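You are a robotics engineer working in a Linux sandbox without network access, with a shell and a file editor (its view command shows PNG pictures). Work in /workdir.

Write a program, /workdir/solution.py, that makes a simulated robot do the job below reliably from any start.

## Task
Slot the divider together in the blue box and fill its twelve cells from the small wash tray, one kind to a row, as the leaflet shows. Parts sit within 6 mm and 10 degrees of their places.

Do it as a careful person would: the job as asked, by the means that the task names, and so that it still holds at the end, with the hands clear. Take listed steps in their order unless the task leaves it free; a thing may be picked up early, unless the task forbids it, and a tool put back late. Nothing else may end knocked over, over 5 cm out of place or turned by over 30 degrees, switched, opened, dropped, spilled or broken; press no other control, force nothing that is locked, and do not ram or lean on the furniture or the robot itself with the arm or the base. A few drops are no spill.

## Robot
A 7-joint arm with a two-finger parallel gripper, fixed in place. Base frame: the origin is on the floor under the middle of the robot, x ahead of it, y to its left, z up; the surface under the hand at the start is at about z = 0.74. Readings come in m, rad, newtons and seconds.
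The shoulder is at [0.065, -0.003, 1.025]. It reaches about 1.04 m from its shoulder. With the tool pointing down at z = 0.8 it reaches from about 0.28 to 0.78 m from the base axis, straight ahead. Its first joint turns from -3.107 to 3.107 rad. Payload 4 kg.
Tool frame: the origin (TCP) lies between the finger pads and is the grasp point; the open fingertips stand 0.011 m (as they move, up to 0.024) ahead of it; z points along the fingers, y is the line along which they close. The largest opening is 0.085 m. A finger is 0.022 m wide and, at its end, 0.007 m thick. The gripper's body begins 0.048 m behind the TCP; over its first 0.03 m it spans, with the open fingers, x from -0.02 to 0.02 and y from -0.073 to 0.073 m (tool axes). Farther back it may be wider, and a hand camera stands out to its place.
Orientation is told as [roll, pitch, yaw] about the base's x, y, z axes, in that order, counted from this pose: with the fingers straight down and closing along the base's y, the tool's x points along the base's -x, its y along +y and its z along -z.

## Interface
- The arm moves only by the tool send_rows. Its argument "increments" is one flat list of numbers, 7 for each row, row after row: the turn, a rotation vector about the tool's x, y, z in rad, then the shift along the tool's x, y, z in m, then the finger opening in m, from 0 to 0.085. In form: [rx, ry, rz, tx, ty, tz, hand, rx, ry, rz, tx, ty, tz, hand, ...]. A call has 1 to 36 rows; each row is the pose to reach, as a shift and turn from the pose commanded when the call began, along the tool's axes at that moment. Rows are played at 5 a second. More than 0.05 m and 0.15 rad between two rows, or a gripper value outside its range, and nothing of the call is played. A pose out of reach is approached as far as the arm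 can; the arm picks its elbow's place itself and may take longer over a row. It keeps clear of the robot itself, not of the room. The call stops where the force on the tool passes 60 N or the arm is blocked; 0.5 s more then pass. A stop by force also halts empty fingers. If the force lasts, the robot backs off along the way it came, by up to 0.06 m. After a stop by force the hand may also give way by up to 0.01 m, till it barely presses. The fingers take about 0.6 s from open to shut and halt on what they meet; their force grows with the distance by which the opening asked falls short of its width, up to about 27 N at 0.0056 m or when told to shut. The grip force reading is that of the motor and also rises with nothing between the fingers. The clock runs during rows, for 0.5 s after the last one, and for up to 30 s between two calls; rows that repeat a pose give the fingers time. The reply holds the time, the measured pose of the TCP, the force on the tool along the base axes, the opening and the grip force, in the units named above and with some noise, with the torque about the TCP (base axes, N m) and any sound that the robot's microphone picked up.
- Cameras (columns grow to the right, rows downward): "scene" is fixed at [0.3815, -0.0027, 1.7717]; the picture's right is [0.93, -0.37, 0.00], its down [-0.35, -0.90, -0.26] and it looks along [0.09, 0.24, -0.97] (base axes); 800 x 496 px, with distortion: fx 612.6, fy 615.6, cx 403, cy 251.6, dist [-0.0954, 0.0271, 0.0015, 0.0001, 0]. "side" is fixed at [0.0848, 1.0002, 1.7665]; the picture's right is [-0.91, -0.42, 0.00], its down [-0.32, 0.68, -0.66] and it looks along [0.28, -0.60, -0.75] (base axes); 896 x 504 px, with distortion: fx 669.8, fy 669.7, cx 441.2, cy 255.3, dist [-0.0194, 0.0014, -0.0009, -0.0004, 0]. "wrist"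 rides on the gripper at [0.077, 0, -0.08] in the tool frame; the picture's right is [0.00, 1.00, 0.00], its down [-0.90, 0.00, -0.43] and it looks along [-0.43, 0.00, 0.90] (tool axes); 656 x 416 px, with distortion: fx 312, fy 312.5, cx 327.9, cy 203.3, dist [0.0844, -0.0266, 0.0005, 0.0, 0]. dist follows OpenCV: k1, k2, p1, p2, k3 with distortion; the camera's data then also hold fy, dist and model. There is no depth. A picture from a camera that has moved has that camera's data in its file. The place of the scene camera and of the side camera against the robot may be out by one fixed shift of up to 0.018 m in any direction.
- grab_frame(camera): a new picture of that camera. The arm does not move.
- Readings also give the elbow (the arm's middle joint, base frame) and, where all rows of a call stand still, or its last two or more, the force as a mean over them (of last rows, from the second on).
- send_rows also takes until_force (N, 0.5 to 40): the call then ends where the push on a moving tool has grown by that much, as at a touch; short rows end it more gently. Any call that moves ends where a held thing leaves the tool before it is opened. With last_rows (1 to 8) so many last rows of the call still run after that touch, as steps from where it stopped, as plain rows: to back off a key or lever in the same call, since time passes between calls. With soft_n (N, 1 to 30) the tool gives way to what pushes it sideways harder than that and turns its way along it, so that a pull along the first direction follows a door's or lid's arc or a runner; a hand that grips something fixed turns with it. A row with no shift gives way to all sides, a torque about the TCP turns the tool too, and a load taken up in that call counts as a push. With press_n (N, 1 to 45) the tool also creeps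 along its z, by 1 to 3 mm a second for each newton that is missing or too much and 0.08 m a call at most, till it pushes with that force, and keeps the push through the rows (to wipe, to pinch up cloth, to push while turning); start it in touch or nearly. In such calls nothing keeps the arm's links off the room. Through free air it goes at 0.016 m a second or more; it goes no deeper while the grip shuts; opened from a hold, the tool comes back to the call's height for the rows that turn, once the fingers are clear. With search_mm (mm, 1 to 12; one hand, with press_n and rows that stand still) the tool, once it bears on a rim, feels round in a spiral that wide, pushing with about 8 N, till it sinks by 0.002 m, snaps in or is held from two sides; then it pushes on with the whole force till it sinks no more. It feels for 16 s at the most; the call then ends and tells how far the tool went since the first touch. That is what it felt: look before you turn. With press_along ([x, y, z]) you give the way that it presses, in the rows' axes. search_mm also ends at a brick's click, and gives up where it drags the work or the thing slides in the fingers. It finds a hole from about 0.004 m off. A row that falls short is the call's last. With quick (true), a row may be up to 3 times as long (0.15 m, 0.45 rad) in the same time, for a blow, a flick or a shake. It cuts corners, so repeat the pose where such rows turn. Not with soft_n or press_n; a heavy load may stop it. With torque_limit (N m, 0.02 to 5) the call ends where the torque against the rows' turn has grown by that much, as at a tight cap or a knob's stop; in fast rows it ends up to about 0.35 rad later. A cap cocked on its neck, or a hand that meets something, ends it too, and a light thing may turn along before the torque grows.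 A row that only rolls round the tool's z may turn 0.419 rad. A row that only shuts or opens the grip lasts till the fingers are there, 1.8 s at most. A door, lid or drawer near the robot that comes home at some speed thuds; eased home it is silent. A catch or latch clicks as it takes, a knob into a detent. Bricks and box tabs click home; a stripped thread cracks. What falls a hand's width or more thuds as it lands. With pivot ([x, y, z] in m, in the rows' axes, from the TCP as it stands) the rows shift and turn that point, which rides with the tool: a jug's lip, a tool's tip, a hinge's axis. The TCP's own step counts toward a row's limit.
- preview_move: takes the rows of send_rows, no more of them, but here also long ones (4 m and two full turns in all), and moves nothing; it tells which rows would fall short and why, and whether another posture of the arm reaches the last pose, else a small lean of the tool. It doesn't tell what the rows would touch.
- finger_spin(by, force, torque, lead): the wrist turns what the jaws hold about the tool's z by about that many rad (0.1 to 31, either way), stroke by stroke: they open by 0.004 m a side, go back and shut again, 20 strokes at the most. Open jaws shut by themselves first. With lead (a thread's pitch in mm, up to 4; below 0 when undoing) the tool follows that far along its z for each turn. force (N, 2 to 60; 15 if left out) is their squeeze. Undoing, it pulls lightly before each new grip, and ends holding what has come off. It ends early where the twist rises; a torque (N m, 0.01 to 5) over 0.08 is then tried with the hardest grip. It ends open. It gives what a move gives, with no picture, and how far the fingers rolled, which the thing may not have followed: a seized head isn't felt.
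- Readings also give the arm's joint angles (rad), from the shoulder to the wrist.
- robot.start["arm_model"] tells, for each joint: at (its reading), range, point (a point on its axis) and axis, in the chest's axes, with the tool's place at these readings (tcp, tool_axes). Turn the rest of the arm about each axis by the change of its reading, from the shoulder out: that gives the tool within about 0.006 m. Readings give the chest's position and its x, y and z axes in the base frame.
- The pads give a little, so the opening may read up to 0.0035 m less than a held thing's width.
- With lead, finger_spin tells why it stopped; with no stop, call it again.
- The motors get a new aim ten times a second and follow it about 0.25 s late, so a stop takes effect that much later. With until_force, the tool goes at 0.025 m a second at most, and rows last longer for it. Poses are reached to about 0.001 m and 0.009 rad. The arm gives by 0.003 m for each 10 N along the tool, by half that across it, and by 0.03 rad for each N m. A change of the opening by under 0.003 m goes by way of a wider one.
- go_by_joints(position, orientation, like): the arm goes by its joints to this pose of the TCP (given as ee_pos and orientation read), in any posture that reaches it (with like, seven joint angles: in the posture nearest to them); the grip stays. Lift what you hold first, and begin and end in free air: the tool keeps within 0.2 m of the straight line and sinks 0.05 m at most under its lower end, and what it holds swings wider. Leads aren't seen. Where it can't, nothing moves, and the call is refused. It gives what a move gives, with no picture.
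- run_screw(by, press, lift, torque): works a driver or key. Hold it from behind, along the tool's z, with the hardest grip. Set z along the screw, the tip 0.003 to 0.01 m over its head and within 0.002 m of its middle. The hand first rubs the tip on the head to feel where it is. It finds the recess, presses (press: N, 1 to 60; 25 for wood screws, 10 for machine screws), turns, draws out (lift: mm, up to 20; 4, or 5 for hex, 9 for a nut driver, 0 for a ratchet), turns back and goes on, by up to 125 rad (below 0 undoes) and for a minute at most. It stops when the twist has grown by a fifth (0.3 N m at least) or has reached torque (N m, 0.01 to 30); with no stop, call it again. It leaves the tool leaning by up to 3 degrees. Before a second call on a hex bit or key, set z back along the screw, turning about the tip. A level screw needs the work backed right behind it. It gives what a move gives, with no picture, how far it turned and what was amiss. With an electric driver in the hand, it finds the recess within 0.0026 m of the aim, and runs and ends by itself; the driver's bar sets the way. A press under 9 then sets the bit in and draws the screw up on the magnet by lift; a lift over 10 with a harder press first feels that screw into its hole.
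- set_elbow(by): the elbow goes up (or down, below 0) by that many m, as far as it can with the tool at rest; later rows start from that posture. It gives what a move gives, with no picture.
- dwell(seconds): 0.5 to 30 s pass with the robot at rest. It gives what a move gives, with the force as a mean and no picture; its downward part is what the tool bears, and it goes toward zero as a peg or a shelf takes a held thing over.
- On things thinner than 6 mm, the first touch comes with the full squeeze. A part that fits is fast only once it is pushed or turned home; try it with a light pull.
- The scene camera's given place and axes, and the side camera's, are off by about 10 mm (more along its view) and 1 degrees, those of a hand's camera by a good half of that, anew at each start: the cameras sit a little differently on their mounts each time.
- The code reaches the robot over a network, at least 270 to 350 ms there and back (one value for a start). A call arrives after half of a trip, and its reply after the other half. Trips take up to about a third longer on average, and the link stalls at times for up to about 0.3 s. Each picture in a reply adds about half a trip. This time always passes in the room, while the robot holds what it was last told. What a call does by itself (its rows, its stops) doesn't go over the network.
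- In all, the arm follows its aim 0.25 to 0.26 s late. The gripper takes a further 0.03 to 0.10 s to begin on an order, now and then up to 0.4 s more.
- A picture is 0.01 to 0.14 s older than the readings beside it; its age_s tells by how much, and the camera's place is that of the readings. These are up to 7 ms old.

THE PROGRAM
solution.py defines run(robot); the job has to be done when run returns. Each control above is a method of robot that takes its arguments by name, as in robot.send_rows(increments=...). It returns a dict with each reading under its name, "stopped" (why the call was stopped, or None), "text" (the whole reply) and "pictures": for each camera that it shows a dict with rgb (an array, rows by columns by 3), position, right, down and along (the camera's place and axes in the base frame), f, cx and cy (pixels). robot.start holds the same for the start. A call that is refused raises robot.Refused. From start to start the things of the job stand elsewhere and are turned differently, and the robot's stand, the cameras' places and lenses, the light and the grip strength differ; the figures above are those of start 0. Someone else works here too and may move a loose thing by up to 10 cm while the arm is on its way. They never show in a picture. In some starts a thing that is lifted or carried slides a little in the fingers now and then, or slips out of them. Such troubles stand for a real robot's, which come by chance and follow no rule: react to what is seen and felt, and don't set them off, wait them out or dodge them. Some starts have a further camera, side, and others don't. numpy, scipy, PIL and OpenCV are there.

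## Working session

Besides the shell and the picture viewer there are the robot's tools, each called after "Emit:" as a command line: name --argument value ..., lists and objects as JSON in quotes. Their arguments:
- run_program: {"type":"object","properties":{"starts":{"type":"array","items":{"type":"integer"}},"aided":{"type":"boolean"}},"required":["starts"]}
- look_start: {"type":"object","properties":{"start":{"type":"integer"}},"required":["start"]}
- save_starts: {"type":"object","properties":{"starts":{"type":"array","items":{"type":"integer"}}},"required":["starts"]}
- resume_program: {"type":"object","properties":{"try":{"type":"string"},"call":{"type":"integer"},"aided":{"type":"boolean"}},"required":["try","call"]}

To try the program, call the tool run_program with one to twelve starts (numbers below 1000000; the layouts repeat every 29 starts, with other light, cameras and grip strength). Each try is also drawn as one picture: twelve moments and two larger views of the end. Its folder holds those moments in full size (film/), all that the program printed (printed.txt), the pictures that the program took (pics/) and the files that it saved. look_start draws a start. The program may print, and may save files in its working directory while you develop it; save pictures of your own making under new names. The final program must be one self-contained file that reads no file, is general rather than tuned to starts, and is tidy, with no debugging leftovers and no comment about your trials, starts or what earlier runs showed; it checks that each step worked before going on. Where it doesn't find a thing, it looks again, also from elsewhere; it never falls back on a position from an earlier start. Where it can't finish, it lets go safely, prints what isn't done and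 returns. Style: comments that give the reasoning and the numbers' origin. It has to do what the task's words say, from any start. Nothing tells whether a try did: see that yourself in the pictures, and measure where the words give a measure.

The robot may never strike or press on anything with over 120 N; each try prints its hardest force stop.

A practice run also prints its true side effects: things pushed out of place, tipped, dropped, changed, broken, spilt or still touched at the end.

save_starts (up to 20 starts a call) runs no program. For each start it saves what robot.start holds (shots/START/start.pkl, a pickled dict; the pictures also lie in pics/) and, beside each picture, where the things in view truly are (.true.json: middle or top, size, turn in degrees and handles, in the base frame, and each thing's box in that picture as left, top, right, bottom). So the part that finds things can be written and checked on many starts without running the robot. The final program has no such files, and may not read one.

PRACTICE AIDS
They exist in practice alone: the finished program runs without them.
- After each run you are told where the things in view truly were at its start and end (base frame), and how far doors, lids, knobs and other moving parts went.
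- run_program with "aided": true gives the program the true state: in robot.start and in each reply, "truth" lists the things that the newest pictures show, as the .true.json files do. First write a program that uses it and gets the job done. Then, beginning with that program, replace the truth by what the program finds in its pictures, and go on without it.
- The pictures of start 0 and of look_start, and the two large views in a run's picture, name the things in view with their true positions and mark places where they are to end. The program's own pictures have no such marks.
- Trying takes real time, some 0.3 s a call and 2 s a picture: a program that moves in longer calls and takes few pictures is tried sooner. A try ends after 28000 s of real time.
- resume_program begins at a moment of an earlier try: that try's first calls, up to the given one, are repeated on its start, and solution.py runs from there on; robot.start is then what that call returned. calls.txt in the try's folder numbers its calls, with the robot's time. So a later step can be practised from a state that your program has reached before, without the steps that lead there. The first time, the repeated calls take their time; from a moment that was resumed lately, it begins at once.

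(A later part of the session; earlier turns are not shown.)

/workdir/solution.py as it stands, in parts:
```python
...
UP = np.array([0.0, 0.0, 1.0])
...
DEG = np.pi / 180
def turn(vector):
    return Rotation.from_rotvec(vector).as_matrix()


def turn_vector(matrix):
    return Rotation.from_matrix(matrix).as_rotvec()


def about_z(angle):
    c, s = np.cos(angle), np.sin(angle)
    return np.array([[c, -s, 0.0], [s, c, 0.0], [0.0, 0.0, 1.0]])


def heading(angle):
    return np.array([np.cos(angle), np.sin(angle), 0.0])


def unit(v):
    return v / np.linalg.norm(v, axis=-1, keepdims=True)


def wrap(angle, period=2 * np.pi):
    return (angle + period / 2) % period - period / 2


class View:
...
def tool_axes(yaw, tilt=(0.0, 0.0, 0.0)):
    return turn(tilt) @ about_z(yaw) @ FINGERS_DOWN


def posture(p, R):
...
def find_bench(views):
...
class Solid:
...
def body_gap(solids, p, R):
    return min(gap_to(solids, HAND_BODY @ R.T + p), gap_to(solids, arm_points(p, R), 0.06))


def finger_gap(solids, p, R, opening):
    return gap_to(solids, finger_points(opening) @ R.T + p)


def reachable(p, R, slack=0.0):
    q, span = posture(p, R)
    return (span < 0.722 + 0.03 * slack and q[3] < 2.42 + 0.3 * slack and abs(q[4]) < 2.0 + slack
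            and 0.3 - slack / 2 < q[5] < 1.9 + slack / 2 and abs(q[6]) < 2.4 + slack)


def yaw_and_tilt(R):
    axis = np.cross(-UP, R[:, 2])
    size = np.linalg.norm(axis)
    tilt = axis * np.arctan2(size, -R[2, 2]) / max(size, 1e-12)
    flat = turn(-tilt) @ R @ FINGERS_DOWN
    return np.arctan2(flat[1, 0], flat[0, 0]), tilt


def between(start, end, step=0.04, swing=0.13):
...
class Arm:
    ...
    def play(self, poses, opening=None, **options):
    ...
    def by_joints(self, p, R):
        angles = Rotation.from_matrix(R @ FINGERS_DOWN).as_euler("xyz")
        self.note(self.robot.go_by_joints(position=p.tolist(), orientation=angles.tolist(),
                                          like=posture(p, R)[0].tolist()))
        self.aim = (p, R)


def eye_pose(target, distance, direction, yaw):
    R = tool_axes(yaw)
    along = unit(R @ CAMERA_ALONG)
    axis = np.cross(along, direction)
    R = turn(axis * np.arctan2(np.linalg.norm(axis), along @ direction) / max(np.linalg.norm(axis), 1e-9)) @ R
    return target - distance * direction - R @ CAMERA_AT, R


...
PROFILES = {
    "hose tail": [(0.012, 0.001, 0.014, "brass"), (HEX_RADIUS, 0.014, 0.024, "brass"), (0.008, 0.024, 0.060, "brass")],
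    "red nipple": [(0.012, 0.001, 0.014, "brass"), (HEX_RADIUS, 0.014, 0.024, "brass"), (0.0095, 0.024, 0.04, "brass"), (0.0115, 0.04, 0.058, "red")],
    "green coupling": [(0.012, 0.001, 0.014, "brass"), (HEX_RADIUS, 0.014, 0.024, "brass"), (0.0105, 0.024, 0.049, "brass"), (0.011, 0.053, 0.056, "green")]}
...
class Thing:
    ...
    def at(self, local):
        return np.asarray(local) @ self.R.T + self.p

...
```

```bash
cd /workdir; cat src/x_proto.py src/x_collect.py dev.py mont.py
```

```text
import pickle
np.set_printoptions(precision=2,suppress=True,linewidth=200)
def run(robot):
    log=[]; out=open('out.txt','w')
    try: work(robot,log,lambda *a:print(*a,file=out,flush=True))
    finally: pickle.dump(dict(log=log,start=robot.start),open('log.pkl','wb'))
def work(robot,log,say):
    NAMES={'blue divider box':'box','long divider strip':'long strip','short divider strip':'short strip','brass hose tail':'hose tail','red capped nipple':'red nipple','green collared coupling':'green coupling'}
    from_truth=lambda t: Thing(NAMES[t['name']],[*t['centre'][:2],t['foot_top_z'][0]],about_z(t['yaw']*DEG))
    arm=Arm(robot); fix=np.zeros(6)
    corner,yaw,_=find_bench([View(robot.start['pictures']['scene'])]); B=about_z(yaw)
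    W=lambda x,y,z=0: corner+B@[x,y,z]
    room=[Solid(W(0.5,0,0),B,[.5,3,3]),Solid(W(0,1.05,0),B,[3,.5,3])]
    high=room+[Solid(W(-1,.45,0),B,[.85,.13,.28]),Solid(W(-1,.275,0),B,[1,.275,.065])]
    leaf=room+[Solid(W(-1,.35,0)+B@turn([-.36,0,0])@[0,.05,.15],B@turn([-.36,0,0]),[.82,.05,.15])]
    def rep(tag):
        r=arm.reply; extra={k:v for k,v in r.items() if k not in robot.start and 'allow' not in k}
        say(tag,'t',r['time_s'],'err',(arm.p-arm.aim[0])*1e3,turn_vector(arm.R@arm.aim[1].T)*1e3,'z',arm.p[2],'F',arm.force,r['moment'],'w',arm.width,r['finger_force'],r['stopped'],extra or '')
    def pic(tag,cam='wrist'):
        r=robot.grab_frame(camera=cam); r['tag']=tag; r['reading']=arm.reply; r['fix']=fix; log.append(r)
        v=View(r['pictures'][cam],fix); mask_hand(v,arm.width); return v
    def truth(k): return log[-1]['truth'][k]
    def inhand(k,tag):
        t=truth(k); say('   ',tag,'in hand',((t['centre']-arm.p)@arm.R*1e3).round(1),'tilt',t['tilt'],'yaw',round(wrap(t['yaw']*DEG-yaw_and_tilt(arm.R)[0])/DEG,1))
    def best(target,dist,solids,want_dir=-UP,want_yaw=None):
        out=heading(np.arctan2(target[1],target[0]-.06)); C=[]
        for lean in (0,10,20,30,40):
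            for dy in range(-180,180,15):
                C.append((lean/10+abs(dy)/20,eye_pose(target,dist,unit(want_dir+np.tan(lean*DEG)*out),want_yaw+dy*DEG)))
        for c,(p,R) in sorted(C,key=lambda c:c[0]):
            if reachable(p,R) and body_gap(solids,p,R)>.025 and finger_gap(solids,p,R,.085)>.015: return p,R
    def go(p,R,tag,g=None,step=.04,hold=1,**kw):
        arm.play(between(arm.aim,(p,R),step)+[(p,R)]*hold,g,**kw); rep(tag)
    def rel(dz,tag,**kw): go(arm.aim[0]+dz*UP,arm.aim[1],tag,**kw)
    def settle(p,R):
        for _ in range(3):
            dp,dr=p-arm.p,turn_vector(R@arm.R.T); say('    settle',dp*1e3,dr*1e3)
            if np.linalg.norm(dp)<4e-4 and np.linalg.norm(dr)<.004: break
            arm.play([(arm.aim[0]+dp,turn(dr)@arm.aim[1])]*2)
    l=(arm.p-corner)@B; p=W(min(l[0],-.25),l[1],max(l[2],.33))
    arm.play(between(arm.aim,(p,arm.R)))
    arm.by_joints(*best(W(-.5,.15),.42,high,want_yaw=yaw-90*DEG)); pic('survey')
    for attempt in range(2):
        V=[]; c=np.array(truth(0)['centre'])
        for wy,dist,lean in [(-160,.22,.3),(-90,.2,0.1),(-20,.3,.4)]:
            y=yaw+wy*DEG; go(*best(c,dist,leaf,unit(-UP+lean*heading(y)),y),'cal'); V.append(pic('box'))
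        if np.allclose(c,truth(0)['centre']): break
    box,fix=calibrate(from_truth(truth(0)),V); say('fix',fix*1e3,box.p*1e3,len(log[-1]['truth']))
    if box.R[:,1]@box.p<0: box.R=box.R@about_z(np.pi)
    places=[(0,.021,0),(0,-.021,0),(-.042,0,90),(0,0,90),(.042,0,90)]+[(x,y,0) for y in (.042,0,-.042) for x in (-.063,-.021,.021,.063)]
    for k in range(1,16):
        t=truth(k); th=from_truth(t); strip=k<6; say('==',k,t)
        if t['tilt']>3: continue
        b=from_truth(truth(0))
        if np.linalg.norm(b.p-box.p)>.003: box=Thing('box',b.p,about_z(box.yaw+wrap(b.yaw-box.yaw,np.pi))); say('BOX MOVED')
        x,y,a=places[k-1]; goal=lambda:(box.at([x,y,.003]),box.yaw+a*DEG)
        h=(.038-.022 if strip else PROFILES[th.kind][-1][2]-.013)+.024
        sym=np.pi if strip else np.pi/3; C=[]
        for gy in (np.arange(2)*np.pi if strip else np.arange(4)*np.pi/2):
            P=(goal()[0]+h*UP,tool_axes(goal()[1]+gy))
            for s in np.arange(0,6.2,sym):
                G=(th.p+h*UP,tool_axes(th.yaw+s+gy))
                if all(reachable(q[0]+.085*UP,q[1]) and body_gap(leaf,*q)>.005 for q in (P,G)):
                    C.append((abs(posture(*P)[0][6])+abs(posture(*G)[0][6])-40*body_gap(leaf,*P),gy,s))
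        if not C: say('no plan'); continue
        _,gy,s=min(C)
        go(th.p+(h+.085)*UP,tool_axes(th.yaw+s+gy),'above',.04 if not strip else .024)
        if abs(arm.joints[2])>.5: arm.by_joints(*arm.aim); rep('joints')
        v=pic('above'); t=truth(k)
        if np.linalg.norm(from_truth(t).p-th.p)>.003:
            say('MOVED',t); th=from_truth(t); go(th.p+(h+.085)*UP,tool_axes(th.yaw+s+gy),'above'); v=pic('above')
        f=refine(th,[v],freedom(.004,0,.1)); say('fit',(f.p-th.p)*1e3,wrap(f.yaw-th.yaw)/DEG,agreement(f,[v])); th=f
        R=tool_axes(th.yaw+s+gy); go(th.p+(h+.03)*UP,R,'near'); settle(th.p+(h+.03)*UP,R); pic('near')
        if truth(k)!=t: say('MOVED late',truth(k))
        rel(-.03,'down',until_force=6,step=.01)
        go(*arm.aim,'shut',0.0); pic('held0'); inhand(k,'shut')
        rel(.085,'lift',step=.02); pic('held1'); inhand(k,'lift')
        gp,gyaw=goal(); go(gp+(h+.085)*UP,tool_axes(gyaw+gy),'carry'); go(gp+(h+.06)*UP,tool_axes(gyaw+gy),'hover')
        v=pic('held2'); inhand(k,'hover')
        b=from_truth(truth(0))
        if np.linalg.norm(b.p-box.p)>.003:
            box=Thing('box',b.p,about_z(box.yaw+wrap(b.yaw-box.yaw,np.pi))); say('BOX MOVED'); gp,gyaw=goal(); go(gp+(h+.06)*UP,tool_axes(gyaw+gy),'hover'); v=pic('held2')
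        if np.linalg.norm(truth(k)['centre']-arm.p)>.07: say('LOST',truth(k)); pic('lost','scene'); continue
        b=refine(box,[v],freedom(.004,0,.03)); say('box',(b.p-box.p)*1e3,wrap(b.yaw-box.yaw)/DEG,agreement(b,[v])); box=b
        gp,gyaw=goal(); settle(gp+(h+.06)*UP,tool_axes(gyaw+gy))
        rel(-.063,'insert',until_force=4,step=.01); say('    depth left',(arm.p-gp-h*UP)@box.R*1e3); pic('in'); inhand(k,'in')
        go(*arm.aim,'open',arm.width+.008); rel(.085,'up',step=.02); pic('done')
        t=truth(k); say('RESULT',k,(t['centre']-gp)@box.R*1e3,round(wrap(t['yaw']*DEG-gyaw,sym)/DEG,1),t['tilt'],t['foot_top_z'],truth(0)['centre'])

import pickle
np.set_printoptions(precision=2,suppress=True,linewidth=200)
def run(robot):
    arm=Arm(robot); log=[]
    corner,yaw,_=find_bench([View(robot.start['pictures']['scene'])]); B=about_z(yaw)
    W=lambda x,y,z=0: corner+B@[x,y,z]
    room=[Solid(W(0.5,0,0),B,[.5,3,3]),Solid(W(0,1.05,0),B,[3,.5,3])]
    high=room+[Solid(W(-1,.45,0),B,[.85,.13,.28]),Solid(W(-1,.275,0),B,[1,.275,.065])]
    low=room+[Solid(W(-1,.35,0)+B@turn([-.5,0,0])@[0,.05,.15],B@turn([-.5,0,0]),[.82,.05,.15]),Solid(W(-1,.275,0),B,[1,.275,.06])]
    def rep(tag):
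        print(tag,'t',arm.reply['time_s'],'err',(arm.p-arm.aim[0])*1e3,turn_vector(arm.R@arm.aim[1].T)*1e3,'q',arm.joints,'dq',abs(arm.joints-posture(*arm.aim)[0]).max().round(2),arm.reply['stopped'])
    def pic(tag,cam='wrist'):
        r=robot.grab_frame(camera=cam); r['tag']=tag; r['reading']=arm.reply; log.append(r)
    def best(target,dist,solids,want_dir=-UP,want_yaw=None):
        out=heading(np.arctan2(target[1],target[0]-.06)); C=[]
        y0=yaw_and_tilt(arm.R)[0] if want_yaw is None else want_yaw
        for lean in (0,10,20,30,40):
            for dy in range(-180,180,15):
                C.append((lean/10+abs(dy)/(100 if want_yaw is None else 20),eye_pose(target,dist,unit(want_dir+np.tan(lean*DEG)*out),y0+dy*DEG)))
        for c,(p,R) in sorted(C,key=lambda c:c[0]):
            if reachable(p,R) and body_gap(solids,p,R)>.025 and finger_gap(solids,p,R,.085)>.015: return p,R
    def go(pose,tag,via=False):
        if pose is None: print('none',tag); return
        path=between(arm.aim,pose)
        if min(min(body_gap(low,*q),finger_gap(low,*q,.085)) for q in path)<.012:
            m=path[len(path)//2]; m=(m[0]+B@[0,-.15,.03],m[1]); path=between(arm.aim,m)+between(m,pose)
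            if min(min(body_gap(low,*q),finger_gap(low,*q,.085)) for q in path)<.012: print('skip',tag); return
        arm.play(path+[pose]*2); rep(tag); pic(tag)
    l=(arm.p-corner)@B; p=W(min(l[0],-.25),l[1],max(l[2],.33))
    arm.play(between(arm.aim,(p,arm.R))); rep('first')
    first=True
    for (x,y,wy) in [(-.72,.18,-90),(-.55,.15,-130),(-.42,.2,-50),(-.3,.12,-90),(-.15,.12,-90),(-.14,.36,-90)]:
        pose=best(W(x,y),.42,high,want_yaw=yaw+wy*DEG)
        if first: arm.by_joints(*pose); rep('joints'); first=False
        go(pose,'survey')
    pic('scene','scene')
    T={(t['name'],tuple(t['centre'])):t for r in [robot.start]+log for t in r['truth']}; T=list(T.values())
    for t in [t for t in T if 'divider' not in t['name']]:
        c=np.array(t['centre']); y=yaw-np.pi/2+np.random.uniform(-1,1)
        go(best(c,.17,low,unit(tool_axes(y)@CAMERA_ALONG),y),'fit')
    t=[t for t in T if 'box' in t['name']][0]; c=np.array(t['centre'])
    for wy,dist,lean in [(-180,.2,0),(-135,.27,.3),(-90,.2,0),(-45,.24,.4),(0,.19,.3)]:
        y=yaw+wy*DEG; go(best(c,dist,low,unit(-UP+lean*heading(y)),y),'box')
    for k in range(3): arm.play([arm.aim]*2); rep('hold')
    S=[t for t in T if 'strip' in t['name']]
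    for t in S[::2]:
        y=t['yaw']*DEG; go(best(np.array(t['centre']),.2,low,unit(-UP+.3*heading(y)),y),'strip')
    pic('scene','scene')
    for g in (.05,.02,.003,0): arm.play([arm.aim]*2,g); pic('finger')
    pickle.dump(dict(log=log,start=robot.start,T=T),open('log.pkl','wb'))
import glob,pickle,sys,time,json
from mont import mont
_src=''.join(open(f).read() for f in sorted(glob.glob('/workdir/src/[a-w]_*.py')))
open('/workdir/_all.py','w').write(_src)
exec(compile(_src,'/workdir/_all.py','exec'))
np.set_printoptions(precision=2,suppress=True,linewidth=200)
def load(d): return pickle.load(open(glob.glob(f'/workdir/runs/{d}/log.pkl')[0],'rb'))
def views(D,tag,fix=np.zeros(6)): return [View(list(r['pictures'].values())[0],fix) for r in D['log'] if r['tag'].startswith(tag)]
def canvas(v,s=1): return cv2.resize(v.rgb[...,::-1],None,fx=s,fy=s,interpolation=cv2.INTER_CUBIC)
def dots(im,px,s=1,c=(0,0,255),r=0):
    for x,y in (np.reshape(px,(-1,2))+.5)*s-.5: cv2.circle(im,(int(round(x)),int(round(y))),r,c,-1)
    return im
NAMES={'blue divider box':'box','long divider strip':'long strip','short divider strip':'short strip','brass hose tail':'hose tail','red capped nipple':'red nipple','green collared coupling':'green coupling'}
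def from_truth(t): return Thing(NAMES[t['name']],[*t['centre'][:2],t['foot_top_z'][0]],about_z(t['yaw']*DEG))
def crop(v,things,s=3,half=60,centre=None,label=''):
    im=canvas(v,s)
    for t in things:
        for _,px,_,_ in outline(v,t): dots(im,px,s,(255,0,255),1 if s>2 else 0)
    if half:
        c=(v.project(things[0].at([0,0,.028]) if centre is None else centre)*s).astype(int)
        im=cv2.getRectSubPix(im,(int(2*half*s),)*2,(float(c[0]),float(c[1])))
    cv2.putText(im,label,(3,14),0,.45,(0,0,255),1); return im
import sys,cv2,numpy as np
def mont(ims,out,cols=2,scale=1.0):
    ims=[cv2.imread(i) if isinstance(i,str) else i for i in ims]
    ims=[cv2.resize(i,None,fx=scale,fy=scale,interpolation=cv2.INTER_CUBIC if scale>1 else cv2.INTER_AREA) for i in ims]
    h=max(i.shape[0] for i in ims); w=max(i.shape[1] for i in ims); rows=-(-len(ims)//cols)
    M=np.zeros((rows*h,cols*w,3),np.uint8)
    for k,i in enumerate(ims): M[k//cols*h:k//cols*h+i.shape[0],k%cols*w:k%cols*w+i.shape[1]]=i if i.ndim==3 else i[...,None]
    cv2.imwrite(out,M)
if __name__=='__main__': mont(sys.argv[4:],sys.argv[1],int(sys.argv[2]),float(sys.argv[3]))
```

```bash
cd /workdir; grep -E "==|in hand|RESULT|MOVED|LOST|depth left" runs/005_start0/out.txt | cut -c1-150 | head -120
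```

```text
== 1 {'name': 'long divider strip', 'centre': [0.379, 0.502, 0.771], 'size': [0.163, 0.003, 0.038], 'yaw': -63.0, 'tilt': 0, 'foot_top_z': [0.752, 0.7
    shut in hand [-0.2 -0.4 21.2] tilt 0 yaw 0.4
    lift in hand [-1.  -0.1 21.8] tilt 0 yaw 0.4
    hover in hand [-1.3 -0.2 20.9] tilt 0 yaw 0.3
    depth left [-0.83 -0.12 39.6 ]
    in in hand [-0.7 -0.5 20.6] tilt 0 yaw 0.3
RESULT 1 [-1.58  0.3  22.  ] 0.4 0 [0.746, 0.784] [0.471, 0.245, 0.763]
== 2 {'name': 'long divider strip', 'centre': [0.344, 0.484, 0.771], 'size': [0.163, 0.003, 0.038], 'yaw': -63.0, 'tilt': 0, 'foot_top_z': [0.752, 0.7
    shut in hand [ 0.1  0.4 21. ] tilt 0 yaw 0.1
    lift in hand [-0.3  0.2 21.5] tilt 0 yaw 0.0
    hover in hand [-0.3 -0.1 20.7] tilt 1 yaw 0.4
    depth left [ 0.58 -0.05  2.7 ]
    in in hand [ 0.2 -0.6 20.7] tilt 0 yaw 0.4
RESULT 2 [ 0.85  0.57 22.  ] 0.2 0 [0.746, 0.784] [0.471, 0.244, 0.763]
== 3 {'name': 'short divider strip', 'centre': [0.311, 0.466, 0.771], 'size': [0.121, 0.003, 0.038], 'yaw': -63.0, 'tilt': 0, 'foot_top_z': [0.752, 0.
    shut in hand [-0.8 -0.  21.8] tilt 0 yaw 0.1
    lift in hand [-1.1 -0.2 21.9] tilt 0 yaw 0.1
    hover in hand [-0.4 -0.1 21.6] tilt 0 yaw 0.1
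    depth left [ 0.86  0.65 41.8 ]
    in in hand [-0.4  0.4 21.8] tilt 0 yaw -0.3
RESULT 3 [ 0.76  1.09 22.  ] 0.3 0 [0.746, 0.784] [0.47, 0.244, 0.763]
== 4 {'name': 'short divider strip', 'centre': [0.277, 0.449, 0.771], 'size': [0.121, 0.003, 0.038], 'yaw': -63.0, 'tilt': 0, 'foot_top_z': [0.752, 0.
    shut in hand [ 0.3  0.3 21.7] tilt 0 yaw -0.0
    lift in hand [ 0.5  0.4 21.2] tilt 0 yaw -0.0
    hover in hand [ 0.5 -0.  21.4] tilt 0 yaw 0.0
    depth left [ 0.64 -0.63  3.6 ]
    in in hand [ 0.6  0.3 21.6] tilt 0 yaw 0.5
RESULT 4 [-0.43  0.17 22.  ] 0.3 0 [0.746, 0.784] [0.471, 0.244, 0.763]
== 5 {'name': 'short divider strip', 'centre': [0.241, 0.431, 0.771], 'size': [0.121, 0.003, 0.038], 'yaw': -63.0, 'tilt': 0, 'foot_top_z': [0.752, 0.
    shut in hand [-0.9  0.1 20. ] tilt 0 yaw -0.2
    lift in hand [-0.7 -0.2 20.6] tilt 0 yaw -0.2
    hover in hand [ 0.2 -0.2 20.2] tilt 0 yaw 0.3
    depth left [-0.77 -0.77 40.  ]
    in in hand [ 0.3 -0.2 20. ] tilt 0 yaw 0.3
RESULT 5 [-0.89 -0.47 22.  ] 0.7 0 [0.746, 0.784] [0.471, 0.243, 0.763]
== 6 {'name': 'brass hose tail', 'centre': [0.609, 0.318, 0.77], 'size': [0.03, 0.035, 0.06], 'yaw': 135.0, 'tilt': 0, 'foot_top_z': [0.74, 0.8]}
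    shut in hand [-3.  -0.9 40.3] tilt 1 yaw -26.5
    lift in hand [-3.5  0.1 40.8] tilt 1 yaw -26.5
    hover in hand [-3.2 -0.1 40.5] tilt 1 yaw -26.3
    depth left [ 1.02  1.09 27.3 ]
    in in hand [-5.2  0.1 40.3] tilt 6 yaw -26.3
RESULT 6 [ 0.91  2.45 35.  ] 5.5 17 [0.743, 0.813] [0.471, 0.243, 0.763]
== 7 {'name': 'brass hose tail', 'centre': [0.465, 0.061, 0.77], 'size': [0.03, 0.035, 0.06], 'yaw': -98.0, 'tilt': 0, 'foot_top_z': [0.74, 0.8]}
    shut in hand [ 0.8 -0.2 42.5] tilt 0 yaw 88.6
    lift in hand [ 0.4 -0.3 43. ] tilt 0 yaw 88.6
    hover in hand [ 0.1  0.1 42.4] tilt 0 yaw 88.5
    depth left [ 0.64 -1.13  4.5 ]
    in in hand [ 0.1 -0.  42.5] tilt 1 yaw 88.5
RESULT 7 [ 0.42 -1.18 33.  ] -1.6 0 [0.746, 0.806] [0.471, 0.243, 0.763]
== 8 {'name': 'brass hose tail', 'centre': [0.866, 0.233, 0.77], 'size': [0.03, 0.035, 0.06], 'yaw': 135.0, 'tilt': 0, 'foot_top_z': [0.74, 0.8]}
== 9 {'name': 'brass hose tail', 'centre': [0.512, 0.021, 0.77], 'size': [0.03, 0.035, 0.06], 'yaw': 107.0, 'tilt': 0, 'foot_top_z': [0.74, 0.8]}
    shut in hand [-1.6  0.7 41.3] tilt 1 yaw -89.5
    lift in hand [-1.8  0.3 41.7] tilt 1 yaw -89.5
    hover in hand [-1.5  1.  41.3] tilt 1 yaw -89.5
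    depth left [-0.18 -0.43  3.4 ]
    in in hand [-1.5  0.6 41.4] tilt 0 yaw -89.5
RESULT 9 [ 0.35 -1.82 33.  ] 0.5 0 [0.746, 0.806] [0.471, 0.243, 0.763]
== 10 {'name': 'red capped nipple', 'centre': [0.583, -0.057, 0.769], 'size': [0.03, 0.035, 0.058], 'yaw': 97.0, 'tilt': 0, 'foot_top_z': [0.74, 0.798
    shut in hand [ 1.2 -0.7 40. ] tilt 1 yaw -89.9
    lift in hand [ 0.7 -0.3 39.3] tilt 1 yaw -89.9
    hover in hand [ 1.1  0.2 39.3] tilt 0 yaw -89.5
    depth left [ 0.75 -0.78  2.9 ]
    in in hand [ 0.8  0.3 39.9] tilt 0 yaw -90.0
RESULT 10 [ 1.06  0.26 32.  ] 0.0 0 [0.746, 0.804] [0.471, 0.243, 0.763]
== 11 {'name': 'red capped nipple', 'centre': [0.426, 0.126, 0.769], 'size': [0.03, 0.035, 0.058], 'yaw': -97.0, 'tilt': 0, 'foot_top_z': [0.74, 0.798
    shut in hand [ 0.4  0.  39.7] tilt 0 yaw 85.6
    lift in hand [ 0.6  0.1 39.6] tilt 0 yaw 85.6
    hover in hand [ 0.7 -0.  39.4] tilt 1 yaw 85.2
    depth left [-0.29 -1.67  2.7 ]
    in in hand [-0.4  0.2 39.7] tilt 0 yaw 85.7
RESULT 11 [-0.22 -1.75 32.  ] -4.6 0 [0.746, 0.804] [0.471, 0.243, 0.763]
== 12 {'name': 'red capped nipple', 'centre': [0.299, 0.254, 0.769], 'size': [0.03, 0.035, 0.058], 'yaw': 78.0, 'tilt': 0, 'foot_top_z': [0.74, 0.798]
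    shut in hand [-0.6  0.6 41.1] tilt 1 yaw -150.7
    lift in hand [-1.   0.9 40.7] tilt 1 yaw -150.7
    hover in hand [-1.3  0.2 40.9] tilt 1 yaw -150.6
    depth left [0.54 0.31 4.1 ]
    in in hand [-1.   0.4 41.1] tilt 1 yaw -150.6
RESULT 12 [ 0.96 -0.65 32.  ] -0.6 0 [0.746, 0.804] [0.471, 0.243, 0.763]
== 13 {'name': 'red capped nipple', 'centre': [0.736, 0.137, 0.775], 'size': [0.03, 0.035, 0.058], 'yaw': 146.0, 'tilt': 0, 'foot_top_z': [0.746, 0.80
    shut in hand [ 1.3 -0.4 41.2] tilt 1 yaw -32.2
    lift in hand [ 1.8 -0.5 40.8] tilt 1 yaw -32.2
    hover in hand [ 1.5 -0.8 40.8] tilt 1 yaw -31.5
    depth left [-0.31  0.33  4.  ]
    in in hand [ 1.5 -0.8 41. ] tilt 1 yaw -31.5
RESULT 13 [-0.97  1.73 32.  ] -1.7 0 [0.746, 0.804] [0.471, 0.243, 0.763]
== 14 {'name': 'green collared coupling', 'centre': [0.771, 0.005, 0.768], 'size': [0.03, 0.035, 0.056], 'yaw': -80.0, 'tilt': 0, 'foot_top_z': [0.74,
== 15 {'name': 'green collared coupling', 'centre': [0.547, 0.332, 0.768], 'size': [0.03, 0.035, 0.056], 'yaw': 98.0, 'tilt': 0, 'foot_top_z': [0.74, 
    shut in hand [ 0.2 -0.2 39.5] tilt 0 yaw -89.3
    lift in hand [ 0.4 -0.4 39.6] tilt 0 yaw -89.3
    hover in hand [ 0.1 -0.3 39. ] tilt 1 yaw -89.6
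    depth left [-0.69  0.17  3.4 ]
    in in hand [-0.1 -0.3 39.4] tilt 0 yaw -89.7
RESULT 15 [ 0.06  0.67 31.  ] 1.4 0 [0.746, 0.802] [0.471, 0.243, 0.763]
```

View /workdir/start0/pics/000_scene.png

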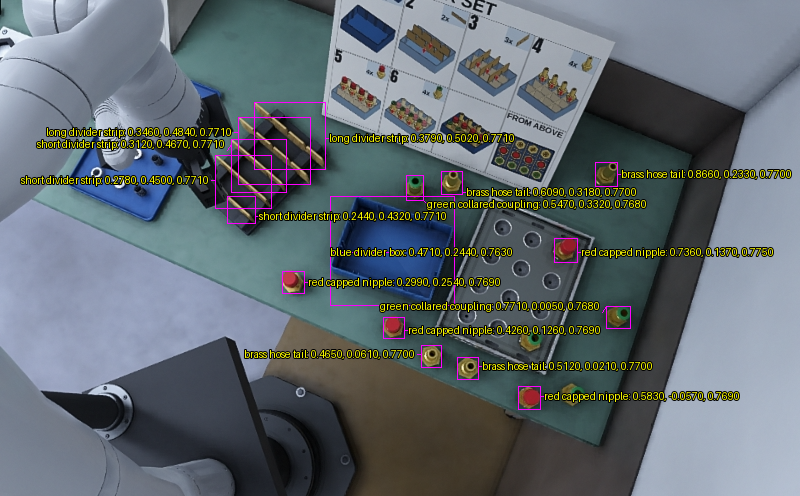

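```bash
cd /workdir; cat > src/x_fast.py <<'EOF'

import pickle
np.set_printoptions(precision=2,suppress=True,linewidth=200)
def run(robot):
    log=[]; out=open('out.txt','w')
    try: work(robot,log,lambda *a:print(*a,file=out,flush=True))
    finally: pickle.dump(dict(log=log,start=robot.start),open('log.pkl','wb'))
def work(robot,log,say):
    NAMES={'blue divider box':'box','long divider strip':'long strip','short divider strip':'short strip','brass hose tail':'hose tail','red capped nipple':'red nipple','green collared coupling':'green coupling'}
    from_truth=lambda t: Thing(NAMES[t['name']],[*t['centre'][:2],t['foot_top_z'][0]],about_z(t['yaw']*DEG))
    arm=Arm(robot); fix=np.zeros(6)
    corner,yaw,_=find_bench([View(robot.start['pictures']['scene'])]); B=about_z(yaw)
    W=lambda x,y,z=0: corner+B@[x,y,z]
    room=[Solid(W(0.5,0,0),B,[.5,3,3]),Solid(W(0,1.05,0),B,[3,.5,3])]
    high=room+[Solid(W(-1,.45,0),B,[.85,.13,.28]),Solid(W(-1,.275,0),B,[1,.275,.065])]
    leaf=room+[Solid(W(-1,.35,0)+B@turn([-.36,0,0])@[0,.05,.15],B@turn([-.36,0,0]),[.82,.05,.15])]
    def rep(tag):
        r=arm.reply
        say(tag,'t',r['time_s'],'err',(arm.p-arm.aim[0])*1e3,turn_vector(arm.R@arm.aim[1].T)*1e3,'z',arm.p[2],'F',arm.force,r.get('mean force'),'w',arm.width,r['finger_force'],r['stopped'],{k:v for k,v in r.items() if 'sound' in k or 'hear' in k} or '')
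        if r['stopped'] and 'insert' not in tag: say('STOP',r['text'][:900].replace('\n',' | '))
    def pic(tag,cam='wrist'):
        r=robot.grab_frame(camera=cam); r['tag']=tag; r['reading']=arm.reply; r['fix']=fix; log.append(r)
    def truth(k): return arm.reply['truth'][k]
    def inhand(k,tag):
        t=truth(k); say('   ',tag,'in hand',((t['centre']-arm.p)@arm.R*1e3).round(1),'tilt',t['tilt'],'yaw',round(wrap(t['yaw']*DEG-yaw_and_tilt(arm.R)[0])/DEG,1),'w',arm.width)
    def best(target,dist,solids,want_dir=-UP,want_yaw=None):
        out=heading(np.arctan2(target[1],target[0]-.06)); C=[]
        for lean in (0,10,20,30,40):
            for dy in range(-180,180,15):
                C.append((lean/10+abs(dy)/20,eye_pose(target,dist,unit(want_dir+np.tan(lean*DEG)*out),want_yaw+dy*DEG)))
        for c,(p,R) in sorted(C,key=lambda c:c[0]):
            if reachable(p,R) and body_gap(solids,p,R)>.025 and finger_gap(solids,p,R,.085)>.015: return p,R
    def go(p,R,tag,g=None,step=.04,hold=1,**kw):
        s=arm.play(between(arm.aim,(p,R),step)+[(p,R)]*hold,g,**kw); rep(tag); return s
    def rel(dz,tag,**kw): return go(arm.aim[0]+dz*UP,arm.aim[1],tag,**kw)
    l=(arm.p-corner)@B; p=W(min(l[0],-.25),l[1],max(l[2],.33))
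    arm.play(between(arm.aim,(p,arm.R)))
    arm.by_joints(*best(W(-.5,.15),.42,high,want_yaw=yaw-90*DEG)); pic('survey'); pic('scene','scene'); rel(0,'x')
    box=from_truth(truth(0))
    if box.R[:,1]@box.p<0: box.R=box.R@about_z(np.pi)
    places=[(0,.021,0),(0,-.021,0),(-.042,0,90),(0,0,90),(.042,0,90)]+[(x,y,0) for y in (.042,0,-.042) for x in (-.063,-.021,.021,.063)]
    for k in range(1,16):
        t=truth(k); th=from_truth(t); strip=k<6; say('==',k,t)
        if t['tilt']>3: continue
        b=from_truth(truth(0))
        if np.linalg.norm(b.p-box.p)>.003: say('BOX MOVED')
        box=Thing('box',b.p,about_z(box.yaw+wrap(b.yaw-box.yaw,np.pi)))
        x,y,a=places[k-1]; goal=lambda:(box.at([x,y,.006]),box.yaw+a*DEG)
        h=(.038-.022 if strip else PROFILES[th.kind][-1][2]-.013)+.024
        sym=np.pi if strip else np.pi/3; C=[]
        for gy in (np.arange(2)*np.pi if strip else np.arange(4)*np.pi/2):
            P=(goal()[0]+h*UP,tool_axes(goal()[1]+gy))
            for s in np.arange(0,6.2,sym):
                G=(th.p+h*UP,tool_axes(th.yaw+s+gy))
                if all(reachable(q[0]+.085*UP,q[1]) and body_gap(leaf,*q)>.005 for q in (P,G)):
                    C.append((abs(posture(*P)[0][6])+abs(posture(*G)[0][6])-40*body_gap(leaf,*P),gy,s))
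        if not C: say('no plan'); continue
        _,gy,s=min(C)
        go(th.p+(h+.085)*UP,tool_axes(th.yaw+s+gy),'above',.04 if not strip else .024)
        if abs(arm.joints[2])>.5: arm.by_joints(*arm.aim); rep('joints')
        t=truth(k)
        if np.linalg.norm(from_truth(t).p-th.p)>.003:
            say('MOVED',t); th=from_truth(t); go(th.p+(h+.085)*UP,tool_axes(th.yaw+s+gy),'above')
        R=tool_axes(th.yaw+s+gy); go(th.p+(h+.03)*UP,R,'near')
        if truth(k)!=t: say('MOVED late',truth(k))
        rel(-.03,'down',until_force=6,step=.01)
        go(*arm.aim,'shut',0.0); inhand(k,'shut')
        s=rel(.085,'lift',step=.02); inhand(k,'lift')
        gp,gyaw=goal()
        s=s or go(gp+(h+.085)*UP,tool_axes(gyaw+gy),'carry') or go(gp+(h+.05)*UP,tool_axes(gyaw+gy),'hover')
        inhand(k,'hover')
        if s or np.linalg.norm(truth(k)['centre']-arm.p)>.07:
            pic('lost'); rel(0,'wait',hold=5); say('LOST',truth(k),arm.p); rel(.08,'up'); pic('lost'); continue
        b=from_truth(truth(0))
        if np.linalg.norm(b.p-box.p)>.003:
            box=Thing('box',b.p,about_z(box.yaw+wrap(b.yaw-box.yaw,np.pi))); say('BOX MOVED'); gp,gyaw=goal(); go(gp+(h+.06)*UP,tool_axes(gyaw+gy),'hover')
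        for f in (5,8,12):
            s=go(gp+(h-.001)*UP,tool_axes(gyaw+gy),'insert',until_force=f,step=.01); say('    depth left',f,(arm.p-gp-h*UP)@box.R*1e3); inhand(k,'in')
            if (arm.p-gp)[2]-h<.004: break
        go(*arm.aim,'open',arm.width+.008); rel(.085,'up',step=.02)
        t=truth(k); say('RESULT',k,(t['centre']-gp)@box.R*1e3,round(wrap(t['yaw']*DEG-gyaw,sym)/DEG,1),t['tilt'],t['foot_top_z'],truth(0)['centre'])
EOF
cat src/[a-w]_*.py src/x_fast.py > solution.py
```

```text
(no output)
```

Emit:
run_program --starts '[1,4,5,6,7,10]' --aided true

```text
start 1: the program ran to its end; ended at 241 s after 115 calls; force stops 0; side effects: none; picture: runs/006_start1/film.png
truly, at the start (base frame, m): blue divider box middle [0.453, 0.478, 0.763], turned 44.0 degrees; long divider strip middle [0.393, 0.641, 0.771], turned -66.0 degrees; long divider strip middle [0.359, 0.626, 0.771], turned -66.0 degrees; short divider strip middle [0.324, 0.61, 0.771], turned -66.0 degrees; short divider strip middle [0.289, 0.595, 0.771], turned -66.0 degrees; short divider strip middle [0.254, 0.579, 0.771], turned -66.0 degrees; brass hose tail middle [0.761, 0.184, 0.77], turned 17.0 degrees; brass hose tail middle [0.538, 0.378, 0.77], turned 16.0 degrees; brass hose tail middle [0.474, 0.257, 0.77], turned -63.0 degrees; brass hose tail middle [0.888, 0.277, 0.77], turned 83.0 degrees; red capped nipple middle [0.705, 0.122, 0.769], turned -127.0 degrees; red capped nipple middle [0.581, 0.156, 0.769], turned 110.0 degrees; red capped nipple middle [0.538, 0.196, 0.769], turned 18.0 degrees; red capped nipple middle [0.852, 0.371, 0.769], turned 54.0 degrees; green collared coupling middle [0.697, 0.225, 0.774], turned -176.0 degrees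; green collared coupling middle [0.604, 0.425, 0.768], turned -78.0 degrees
truly, at the end (base frame, m): blue divider box middle [0.453, 0.478, 0.763], turned 44.0 degrees; long divider strip middle [0.393, 0.641, 0.771], turned -66.0 degrees; long divider strip middle [0.468, 0.463, 0.765], turned -136.0 degrees; short divider strip middle [0.423, 0.449, 0.765], turned -46.0 degrees; short divider strip middle [0.454, 0.478, 0.765], turned -46.0 degrees; short divider strip middle [0.484, 0.507, 0.765], turned -46.0 degrees; brass hose tail middle [0.761, 0.184, 0.77], turned 17.0 degrees; brass hose tail middle [0.409, 0.494, 0.776], turned 44.0 degrees; brass hose tail middle [0.439, 0.523, 0.776], turned -75.0 degrees; brass hose tail middle [0.888, 0.277, 0.77], turned 83.0 degrees; red capped nipple middle [0.407, 0.434, 0.775], turned -136.0 degrees; red capped nipple middle [0.438, 0.463, 0.775], turned 170.0 degrees; red capped nipple middle [0.469, 0.493, 0.775], turned 49.0 degrees; red capped nipple middle [0.852, 0.371, 0.769], turned 54.0 degrees; green collared coupling middle [0.437, 0.404, 0.774], turned -136.0 degrees; green collared coupling middle [0.467, 0.434, 0.774], turned -77.0 degrees

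start 4: the program ran to its end; ended at 231 s after 115 calls; force stops 0; side effects: none; picture: runs/006_start4/film.png
truly, at the start (base frame, m): blue divider box middle [0.424, 0.494, 0.763], turned -132.0 degrees; long divider strip middle [0.307, 0.625, 0.771], turned -74.0 degrees; long divider strip middle [0.27, 0.614, 0.771], turned -74.0 degrees; short divider strip middle [0.234, 0.603, 0.771], turned -74.0 degrees; short divider strip middle [0.197, 0.593, 0.771], turned -74.0 degrees; short divider strip middle [0.161, 0.582, 0.771], turned -74.0 degrees; brass hose tail middle [0.533, 0.45, 0.77], turned -153.0 degrees; brass hose tail middle [0.55, 0.301, 0.776], turned 157.0 degrees; brass hose tail middle [0.814, 0.282, 0.77], turned 113.0 degrees; brass hose tail middle [0.692, 0.165, 0.77], turned 9.0 degrees; red capped nipple middle [0.329, 0.382, 0.769], turned -121.0 degrees; red capped nipple middle [0.449, 0.32, 0.769], turned 168.0 degrees; red capped nipple middle [0.518, 0.379, 0.769], turned 180.0 degrees; red capped nipple middle [0.659, 0.119, 0.769], turned 132.0 degrees; green collared coupling middle [0.798, 0.379, 0.768], turned -138.0 degrees; green collared coupling middle [0.392, 0.274, 0.768], turned -80.0 degrees
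truly, at the end (base frame, m): blue divider box middle [0.426, 0.495, 0.763], turned -132.0 degrees; long divider strip middle [0.411, 0.509, 0.765], turned -132.0 degrees; long divider strip middle [0.441, 0.481, 0.765], turned -132.0 degrees; short divider strip middle [0.398, 0.464, 0.765], turned -42.0 degrees; short divider strip middle [0.426, 0.494, 0.765], turned -42.0 degrees; short divider strip middle [0.454, 0.526, 0.765], turned -42.0 degrees; brass hose tail middle [0.353, 0.477, 0.776], turned -132.0 degrees; brass hose tail middle [0.381, 0.509, 0.776], turned 169.0 degrees; brass hose tail middle [0.814, 0.282, 0.77], turned 113.0 degrees; brass hose tail middle [0.692, 0.165, 0.77], turned 9.0 degrees; red capped nipple middle [0.383, 0.448, 0.775], turned -131.0 degrees; red capped nipple middle [0.411, 0.48, 0.775], turned 168.0 degrees; red capped nipple middle [0.44, 0.51, 0.775], turned 168.0 degrees; red capped nipple middle [0.659, 0.119, 0.769], turned 132.0 degrees; green collared coupling middle [0.798, 0.379, 0.768], turned -138.0 degrees; green collared coupling middle [0.443, 0.453, 0.774], turned -72.0 degrees

start 5: the program ran to its end; ended at 253 s after 117 calls; force stops 0; side effects: none; picture: runs/006_start5/film.png
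truly, at the start (base frame, m): blue divider box middle [0.507, 0.144, 0.763], turned -114.0 degrees; long divider strip middle [0.679, 0.382, 0.771], turned -75.0 degrees; long divider strip middle [0.643, 0.372, 0.771], turned -75.0 degrees; short divider strip middle [0.606, 0.362, 0.771], turned -75.0 degrees; short divider strip middle [0.569, 0.353, 0.771], turned -75.0 degrees; short divider strip middle [0.532, 0.343, 0.771], turned -75.0 degrees; brass hose tail middle [0.433, -0.094, 0.77], turned -67.0 degrees; brass hose tail middle [0.643, 0.033, 0.77], turned 45.0 degrees; brass hose tail middle [0.792, -0.223, 0.77], turned -178.0 degrees; brass hose tail middle [0.398, -0.167, 0.77], turned 132.0 degrees; red capped nipple middle [0.492, -0.285, 0.769], turned -30.0 degrees; red capped nipple middle [0.66, -0.13, 0.775], turned 105.0 degrees; red capped nipple middle [0.688, -0.242, 0.769], turned -36.0 degrees; red capped nipple middle [0.473, -0.004, 0.769], turned 37.0 degrees; green collared coupling middle [0.582, -0.29, 0.768], turned -50.0 degrees; green collared coupling middle [0.648, 0.167, 0.768], turned -86.0 degrees
truly, at the end (base frame, m): blue divider box middle [0.509, 0.146, 0.763], turned -114.0 degrees; long divider strip middle [0.678, 0.382, 0.771], turned -75.0 degrees; long divider strip middle [0.49, 0.154, 0.765], turned -114.0 degrees; short divider strip middle [0.526, 0.185, 0.765], turned 156.0 degrees; short divider strip middle [0.509, 0.146, 0.765], turned 156.0 degrees; short divider strip middle [0.492, 0.107, 0.765], turned 156.0 degrees; brass hose tail middle [0.572, 0.185, 0.776], turned 6.0 degrees; brass hose tail middle [0.555, 0.147, 0.776], turned 6.0 degrees; brass hose tail middle [0.792, -0.223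, 0.77], turned -178.0 degrees; brass hose tail middle [0.522, 0.071, 0.776], turned 126.0 degrees; red capped nipple middle [0.492, -0.285, 0.769], turned -30.0 degrees; red capped nipple middle [0.517, 0.164, 0.775], turned -174.0 degrees; red capped nipple middle [0.499, 0.128, 0.775], turned -54.0 degrees; red capped nipple middle [0.483, 0.088, 0.775], turned 6.0 degrees; green collared coupling middle [0.582, -0.29, 0.768], turned -50.0 degrees; green collared coupling middle [0.479, 0.183, 0.774], turned -114.0 degrees

start 6: the program ran to its end; ended at 269 s after 126 calls; force stops 0; side effects: none; picture: runs/006_start6/film.png
truly, at the start (base frame, m): blue divider box middle [0.516, 0.413, 0.763], turned -53.0 degrees; long divider strip middle [0.351, 0.602, 0.771], turned -71.0 degrees; long divider strip middle [0.315, 0.589, 0.771], turned -71.0 degrees; short divider strip middle [0.279, 0.577, 0.771], turned -71.0 degrees; short divider strip middle [0.244, 0.564, 0.771], turned -71.0 degrees; short divider strip middle [0.208, 0.552, 0.771], turned -71.0 degrees; brass hose tail middle [0.669, 0.075, 0.77], turned -123.0 degrees; brass hose tail middle [0.43, 0.311, 0.77], turned -1.0 degrees; brass hose tail middle [0.449, 0.169, 0.77], turned 46.0 degrees; brass hose tail middle [0.34, 0.305, 0.77], turned 53.0 degrees; red capped nipple middle [0.795, 0.33, 0.769], turned -67.0 degrees; red capped nipple middle [0.572, 0.035, 0.769], turned 0.0 degrees; red capped nipple middle [0.588, 0.194, 0.775], turned -51.0 degrees; red capped nipple middle [0.737, 0.16, 0.769], turned 138.0 degrees; green collared coupling middle [0.496, 0.092, 0.768], turned -175.0 degrees; green collared coupling middle [0.484, 0.279, 0.768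], turned -9.0 degrees
truly, at the end (base frame, m): blue divider box middle [0.514, 0.411, 0.763], turned -53.0 degrees; long divider strip middle [0.531, 0.424, 0.765], turned -53.0 degrees; long divider strip middle [0.497, 0.399, 0.765], turned -53.0 degrees; short divider strip middle [0.489, 0.445, 0.765], turned -143.0 degrees; short divider strip middle [0.514, 0.411, 0.765], turned -143.0 degrees; short divider strip middle [0.539, 0.378, 0.765], turned -143.0 degrees; brass hose tail middle [0.669, 0.075, 0.77], turned -123.0 degrees; brass hose tail middle [0.535, 0.453, 0.776], turned 67.0 degrees; brass hose tail middle [0.561, 0.421, 0.776], turned 127.0 degrees; brass hose tail middle [0.587, 0.386, 0.776], turned -53.0 degrees; red capped nipple middle [0.795, 0.33, 0.769], turned -67.0 degrees; red capped nipple middle [0.501, 0.427, 0.775], turned 8.0 degrees; red capped nipple middle [0.527, 0.395, 0.775], turned -53.0 degrees; red capped nipple middle [0.737, 0.16, 0.769], turned 138.0 degrees; green collared coupling middle [0.443, 0.436, 0.774], turned -173.0 degrees; green collared coupling middle [0.469, 0.404, 0.774], turned 7.0 degrees

start 7: the program ran to its end; ended at 217 s after 98 calls; force stops 0; side effects: none; picture: runs/006_start7/film.png
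truly, at the start (base frame, m): blue divider box middle [0.565, 0.384, 0.763], turned -50.0 degrees; long divider strip middle [0.424, 0.563, 0.771], turned -46.0 degrees; long divider strip middle [0.397, 0.536, 0.771], turned -46.0 degrees; short divider strip middle [0.37, 0.51, 0.771], turned -46.0 degrees; short divider strip middle [0.343, 0.483, 0.771], turned -46.0 degrees; short divider strip middle [0.315, 0.456, 0.771], turned -46.0 degrees; brass hose tail middle [0.597, 0.087, 0.77], turned -134.0 degrees; brass hose tail middle [0.621, 0.231, 0.776], turned 157.0 degrees; brass hose tail middle [0.735, 0.192, 0.776], turned 141.0 degrees; brass hose tail middle [0.498, 0.213, 0.77], turned -25.0 degrees; red capped nipple middle [0.9, 0.299, 0.769], turned 56.0 degrees; red capped nipple middle [0.873, 0.188, 0.769], turned 22.0 degrees; red capped nipple middle [0.393, 0.387, 0.769], turned 141.0 degrees; red capped nipple middle [0.802, 0.133, 0.769], turned -144.0 degrees; green collared coupling middle [0.711, 0.025, 0.768], turned 89.0 degrees; green collared coupling middle [0.755, 0.065, 0.768], turned -113.0 degrees
truly, at the end (base frame, m): blue divider box middle [0.564, 0.385, 0.763], turned -50.0 degrees; long divider strip middle [0.58, 0.399, 0.765], turned 130.0 degrees; long divider strip middle [0.548, 0.372, 0.765], turned 130.0 degrees; short divider strip middle [0.537, 0.418, 0.765], turned -140.0 degrees; short divider strip middle [0.564, 0.385, 0.765], turned -140.0 degrees; short divider strip middle [0.59, 0.353, 0.765], turned -140.0 degrees; brass hose tail middle [0.557, 0.462, 0.776], turned -111.0 degrees; brass hose tail middle [0.584, 0.428, 0.776], turned -170.0 degrees; brass hose tail middle [0.735, 0.192, 0.776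], turned 141.0 degrees; brass hose tail middle [0.637, 0.363, 0.776], turned 10.0 degrees; red capped nipple middle [0.9, 0.299, 0.769], turned 56.0 degrees; red capped nipple middle [0.873, 0.188, 0.769], turned 22.0 degrees; red capped nipple middle [0.577, 0.368, 0.775], turned 129.0 degrees; red capped nipple middle [0.802, 0.133, 0.769], turned -144.0 degrees; green collared coupling middle [0.711, 0.025, 0.768], turned 89.0 degrees; green collared coupling middle [0.755, 0.065, 0.768], turned -113.0 degrees

start 10: the program ran to its end; ended at 248 s after 115 calls; force stops 0; side effects: none; picture: runs/006_start10/film.png
truly, at the start (base frame, m): blue divider box middle [0.512, 0.429, 0.763], turned -45.0 degrees; long divider strip middle [0.401, 0.579, 0.771], turned -67.0 degrees; long divider strip middle [0.366, 0.565, 0.771], turned -67.0 degrees; short divider strip middle [0.331, 0.55, 0.771], turned -67.0 degrees; short divider strip middle [0.296, 0.535, 0.771], turned -67.0 degrees; short divider strip middle [0.26, 0.521, 0.771], turned -67.0 degrees; brass hose tail middle [0.697, 0.231, 0.776], turned 161.0 degrees; brass hose tail middle [0.884, 0.211, 0.77], turned 118.0 degrees; brass hose tail middle [0.404, 0.273, 0.77], turned 105.0 degrees; brass hose tail middle [0.758, 0.085, 0.77], turned -9.0 degrees; red capped nipple middle [0.809, 0.327, 0.769], turned -54.0 degrees; red capped nipple middle [0.898, 0.278, 0.769], turned -114.0 degrees; red capped nipple middle [0.455, 0.319, 0.769], turned 122.0 degrees; red capped nipple middle [0.774, 0.231, 0.775], turned 147.0 degrees; green collared coupling middle [0.593, 0.308, 0.768], turned 34.0 degrees; green collared coupling middle [0.593, 0.064, 0.768],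 turned -40.0 degrees
truly, at the end (base frame, m): blue divider box middle [0.51, 0.426, 0.763], turned -46.0 degrees; long divider strip middle [0.527, 0.439, 0.785], turned 134.0 degrees; long divider strip middle [0.495, 0.412, 0.765], turned 134.0 degrees; short divider strip middle [0.481, 0.456, 0.783], turned -136.0 degrees; short divider strip middle [0.511, 0.424, 0.787], turned -132.0 degrees; short divider strip middle [0.556, 0.413, 0.807], turned -136.0 degrees; brass hose tail middle [0.498, 0.502, 0.776], turned -166.0 degrees; brass hose tail middle [0.884, 0.211, 0.77], turned 118.0 degrees; brass hose tail middle [0.555, 0.442, 0.776], turned 134.0 degrees; brass hose tail middle [0.758, 0.085, 0.77], turned -9.0 degrees; red capped nipple middle [0.809, 0.327, 0.769], turned -54.0 degrees; red capped nipple middle [0.898, 0.278, 0.769], turned -114.0 degrees; red capped nipple middle [0.527, 0.409, 0.775], turned 134.0 degrees; red capped nipple middle [0.774, 0.231, 0.775], turned 147.0 degrees; green collared coupling middle [0.437, 0.444, 0.774], turned 74.0 degrees; green collared coupling middle [0.463, 0.412, 0.774], turned 14.0 degrees
```

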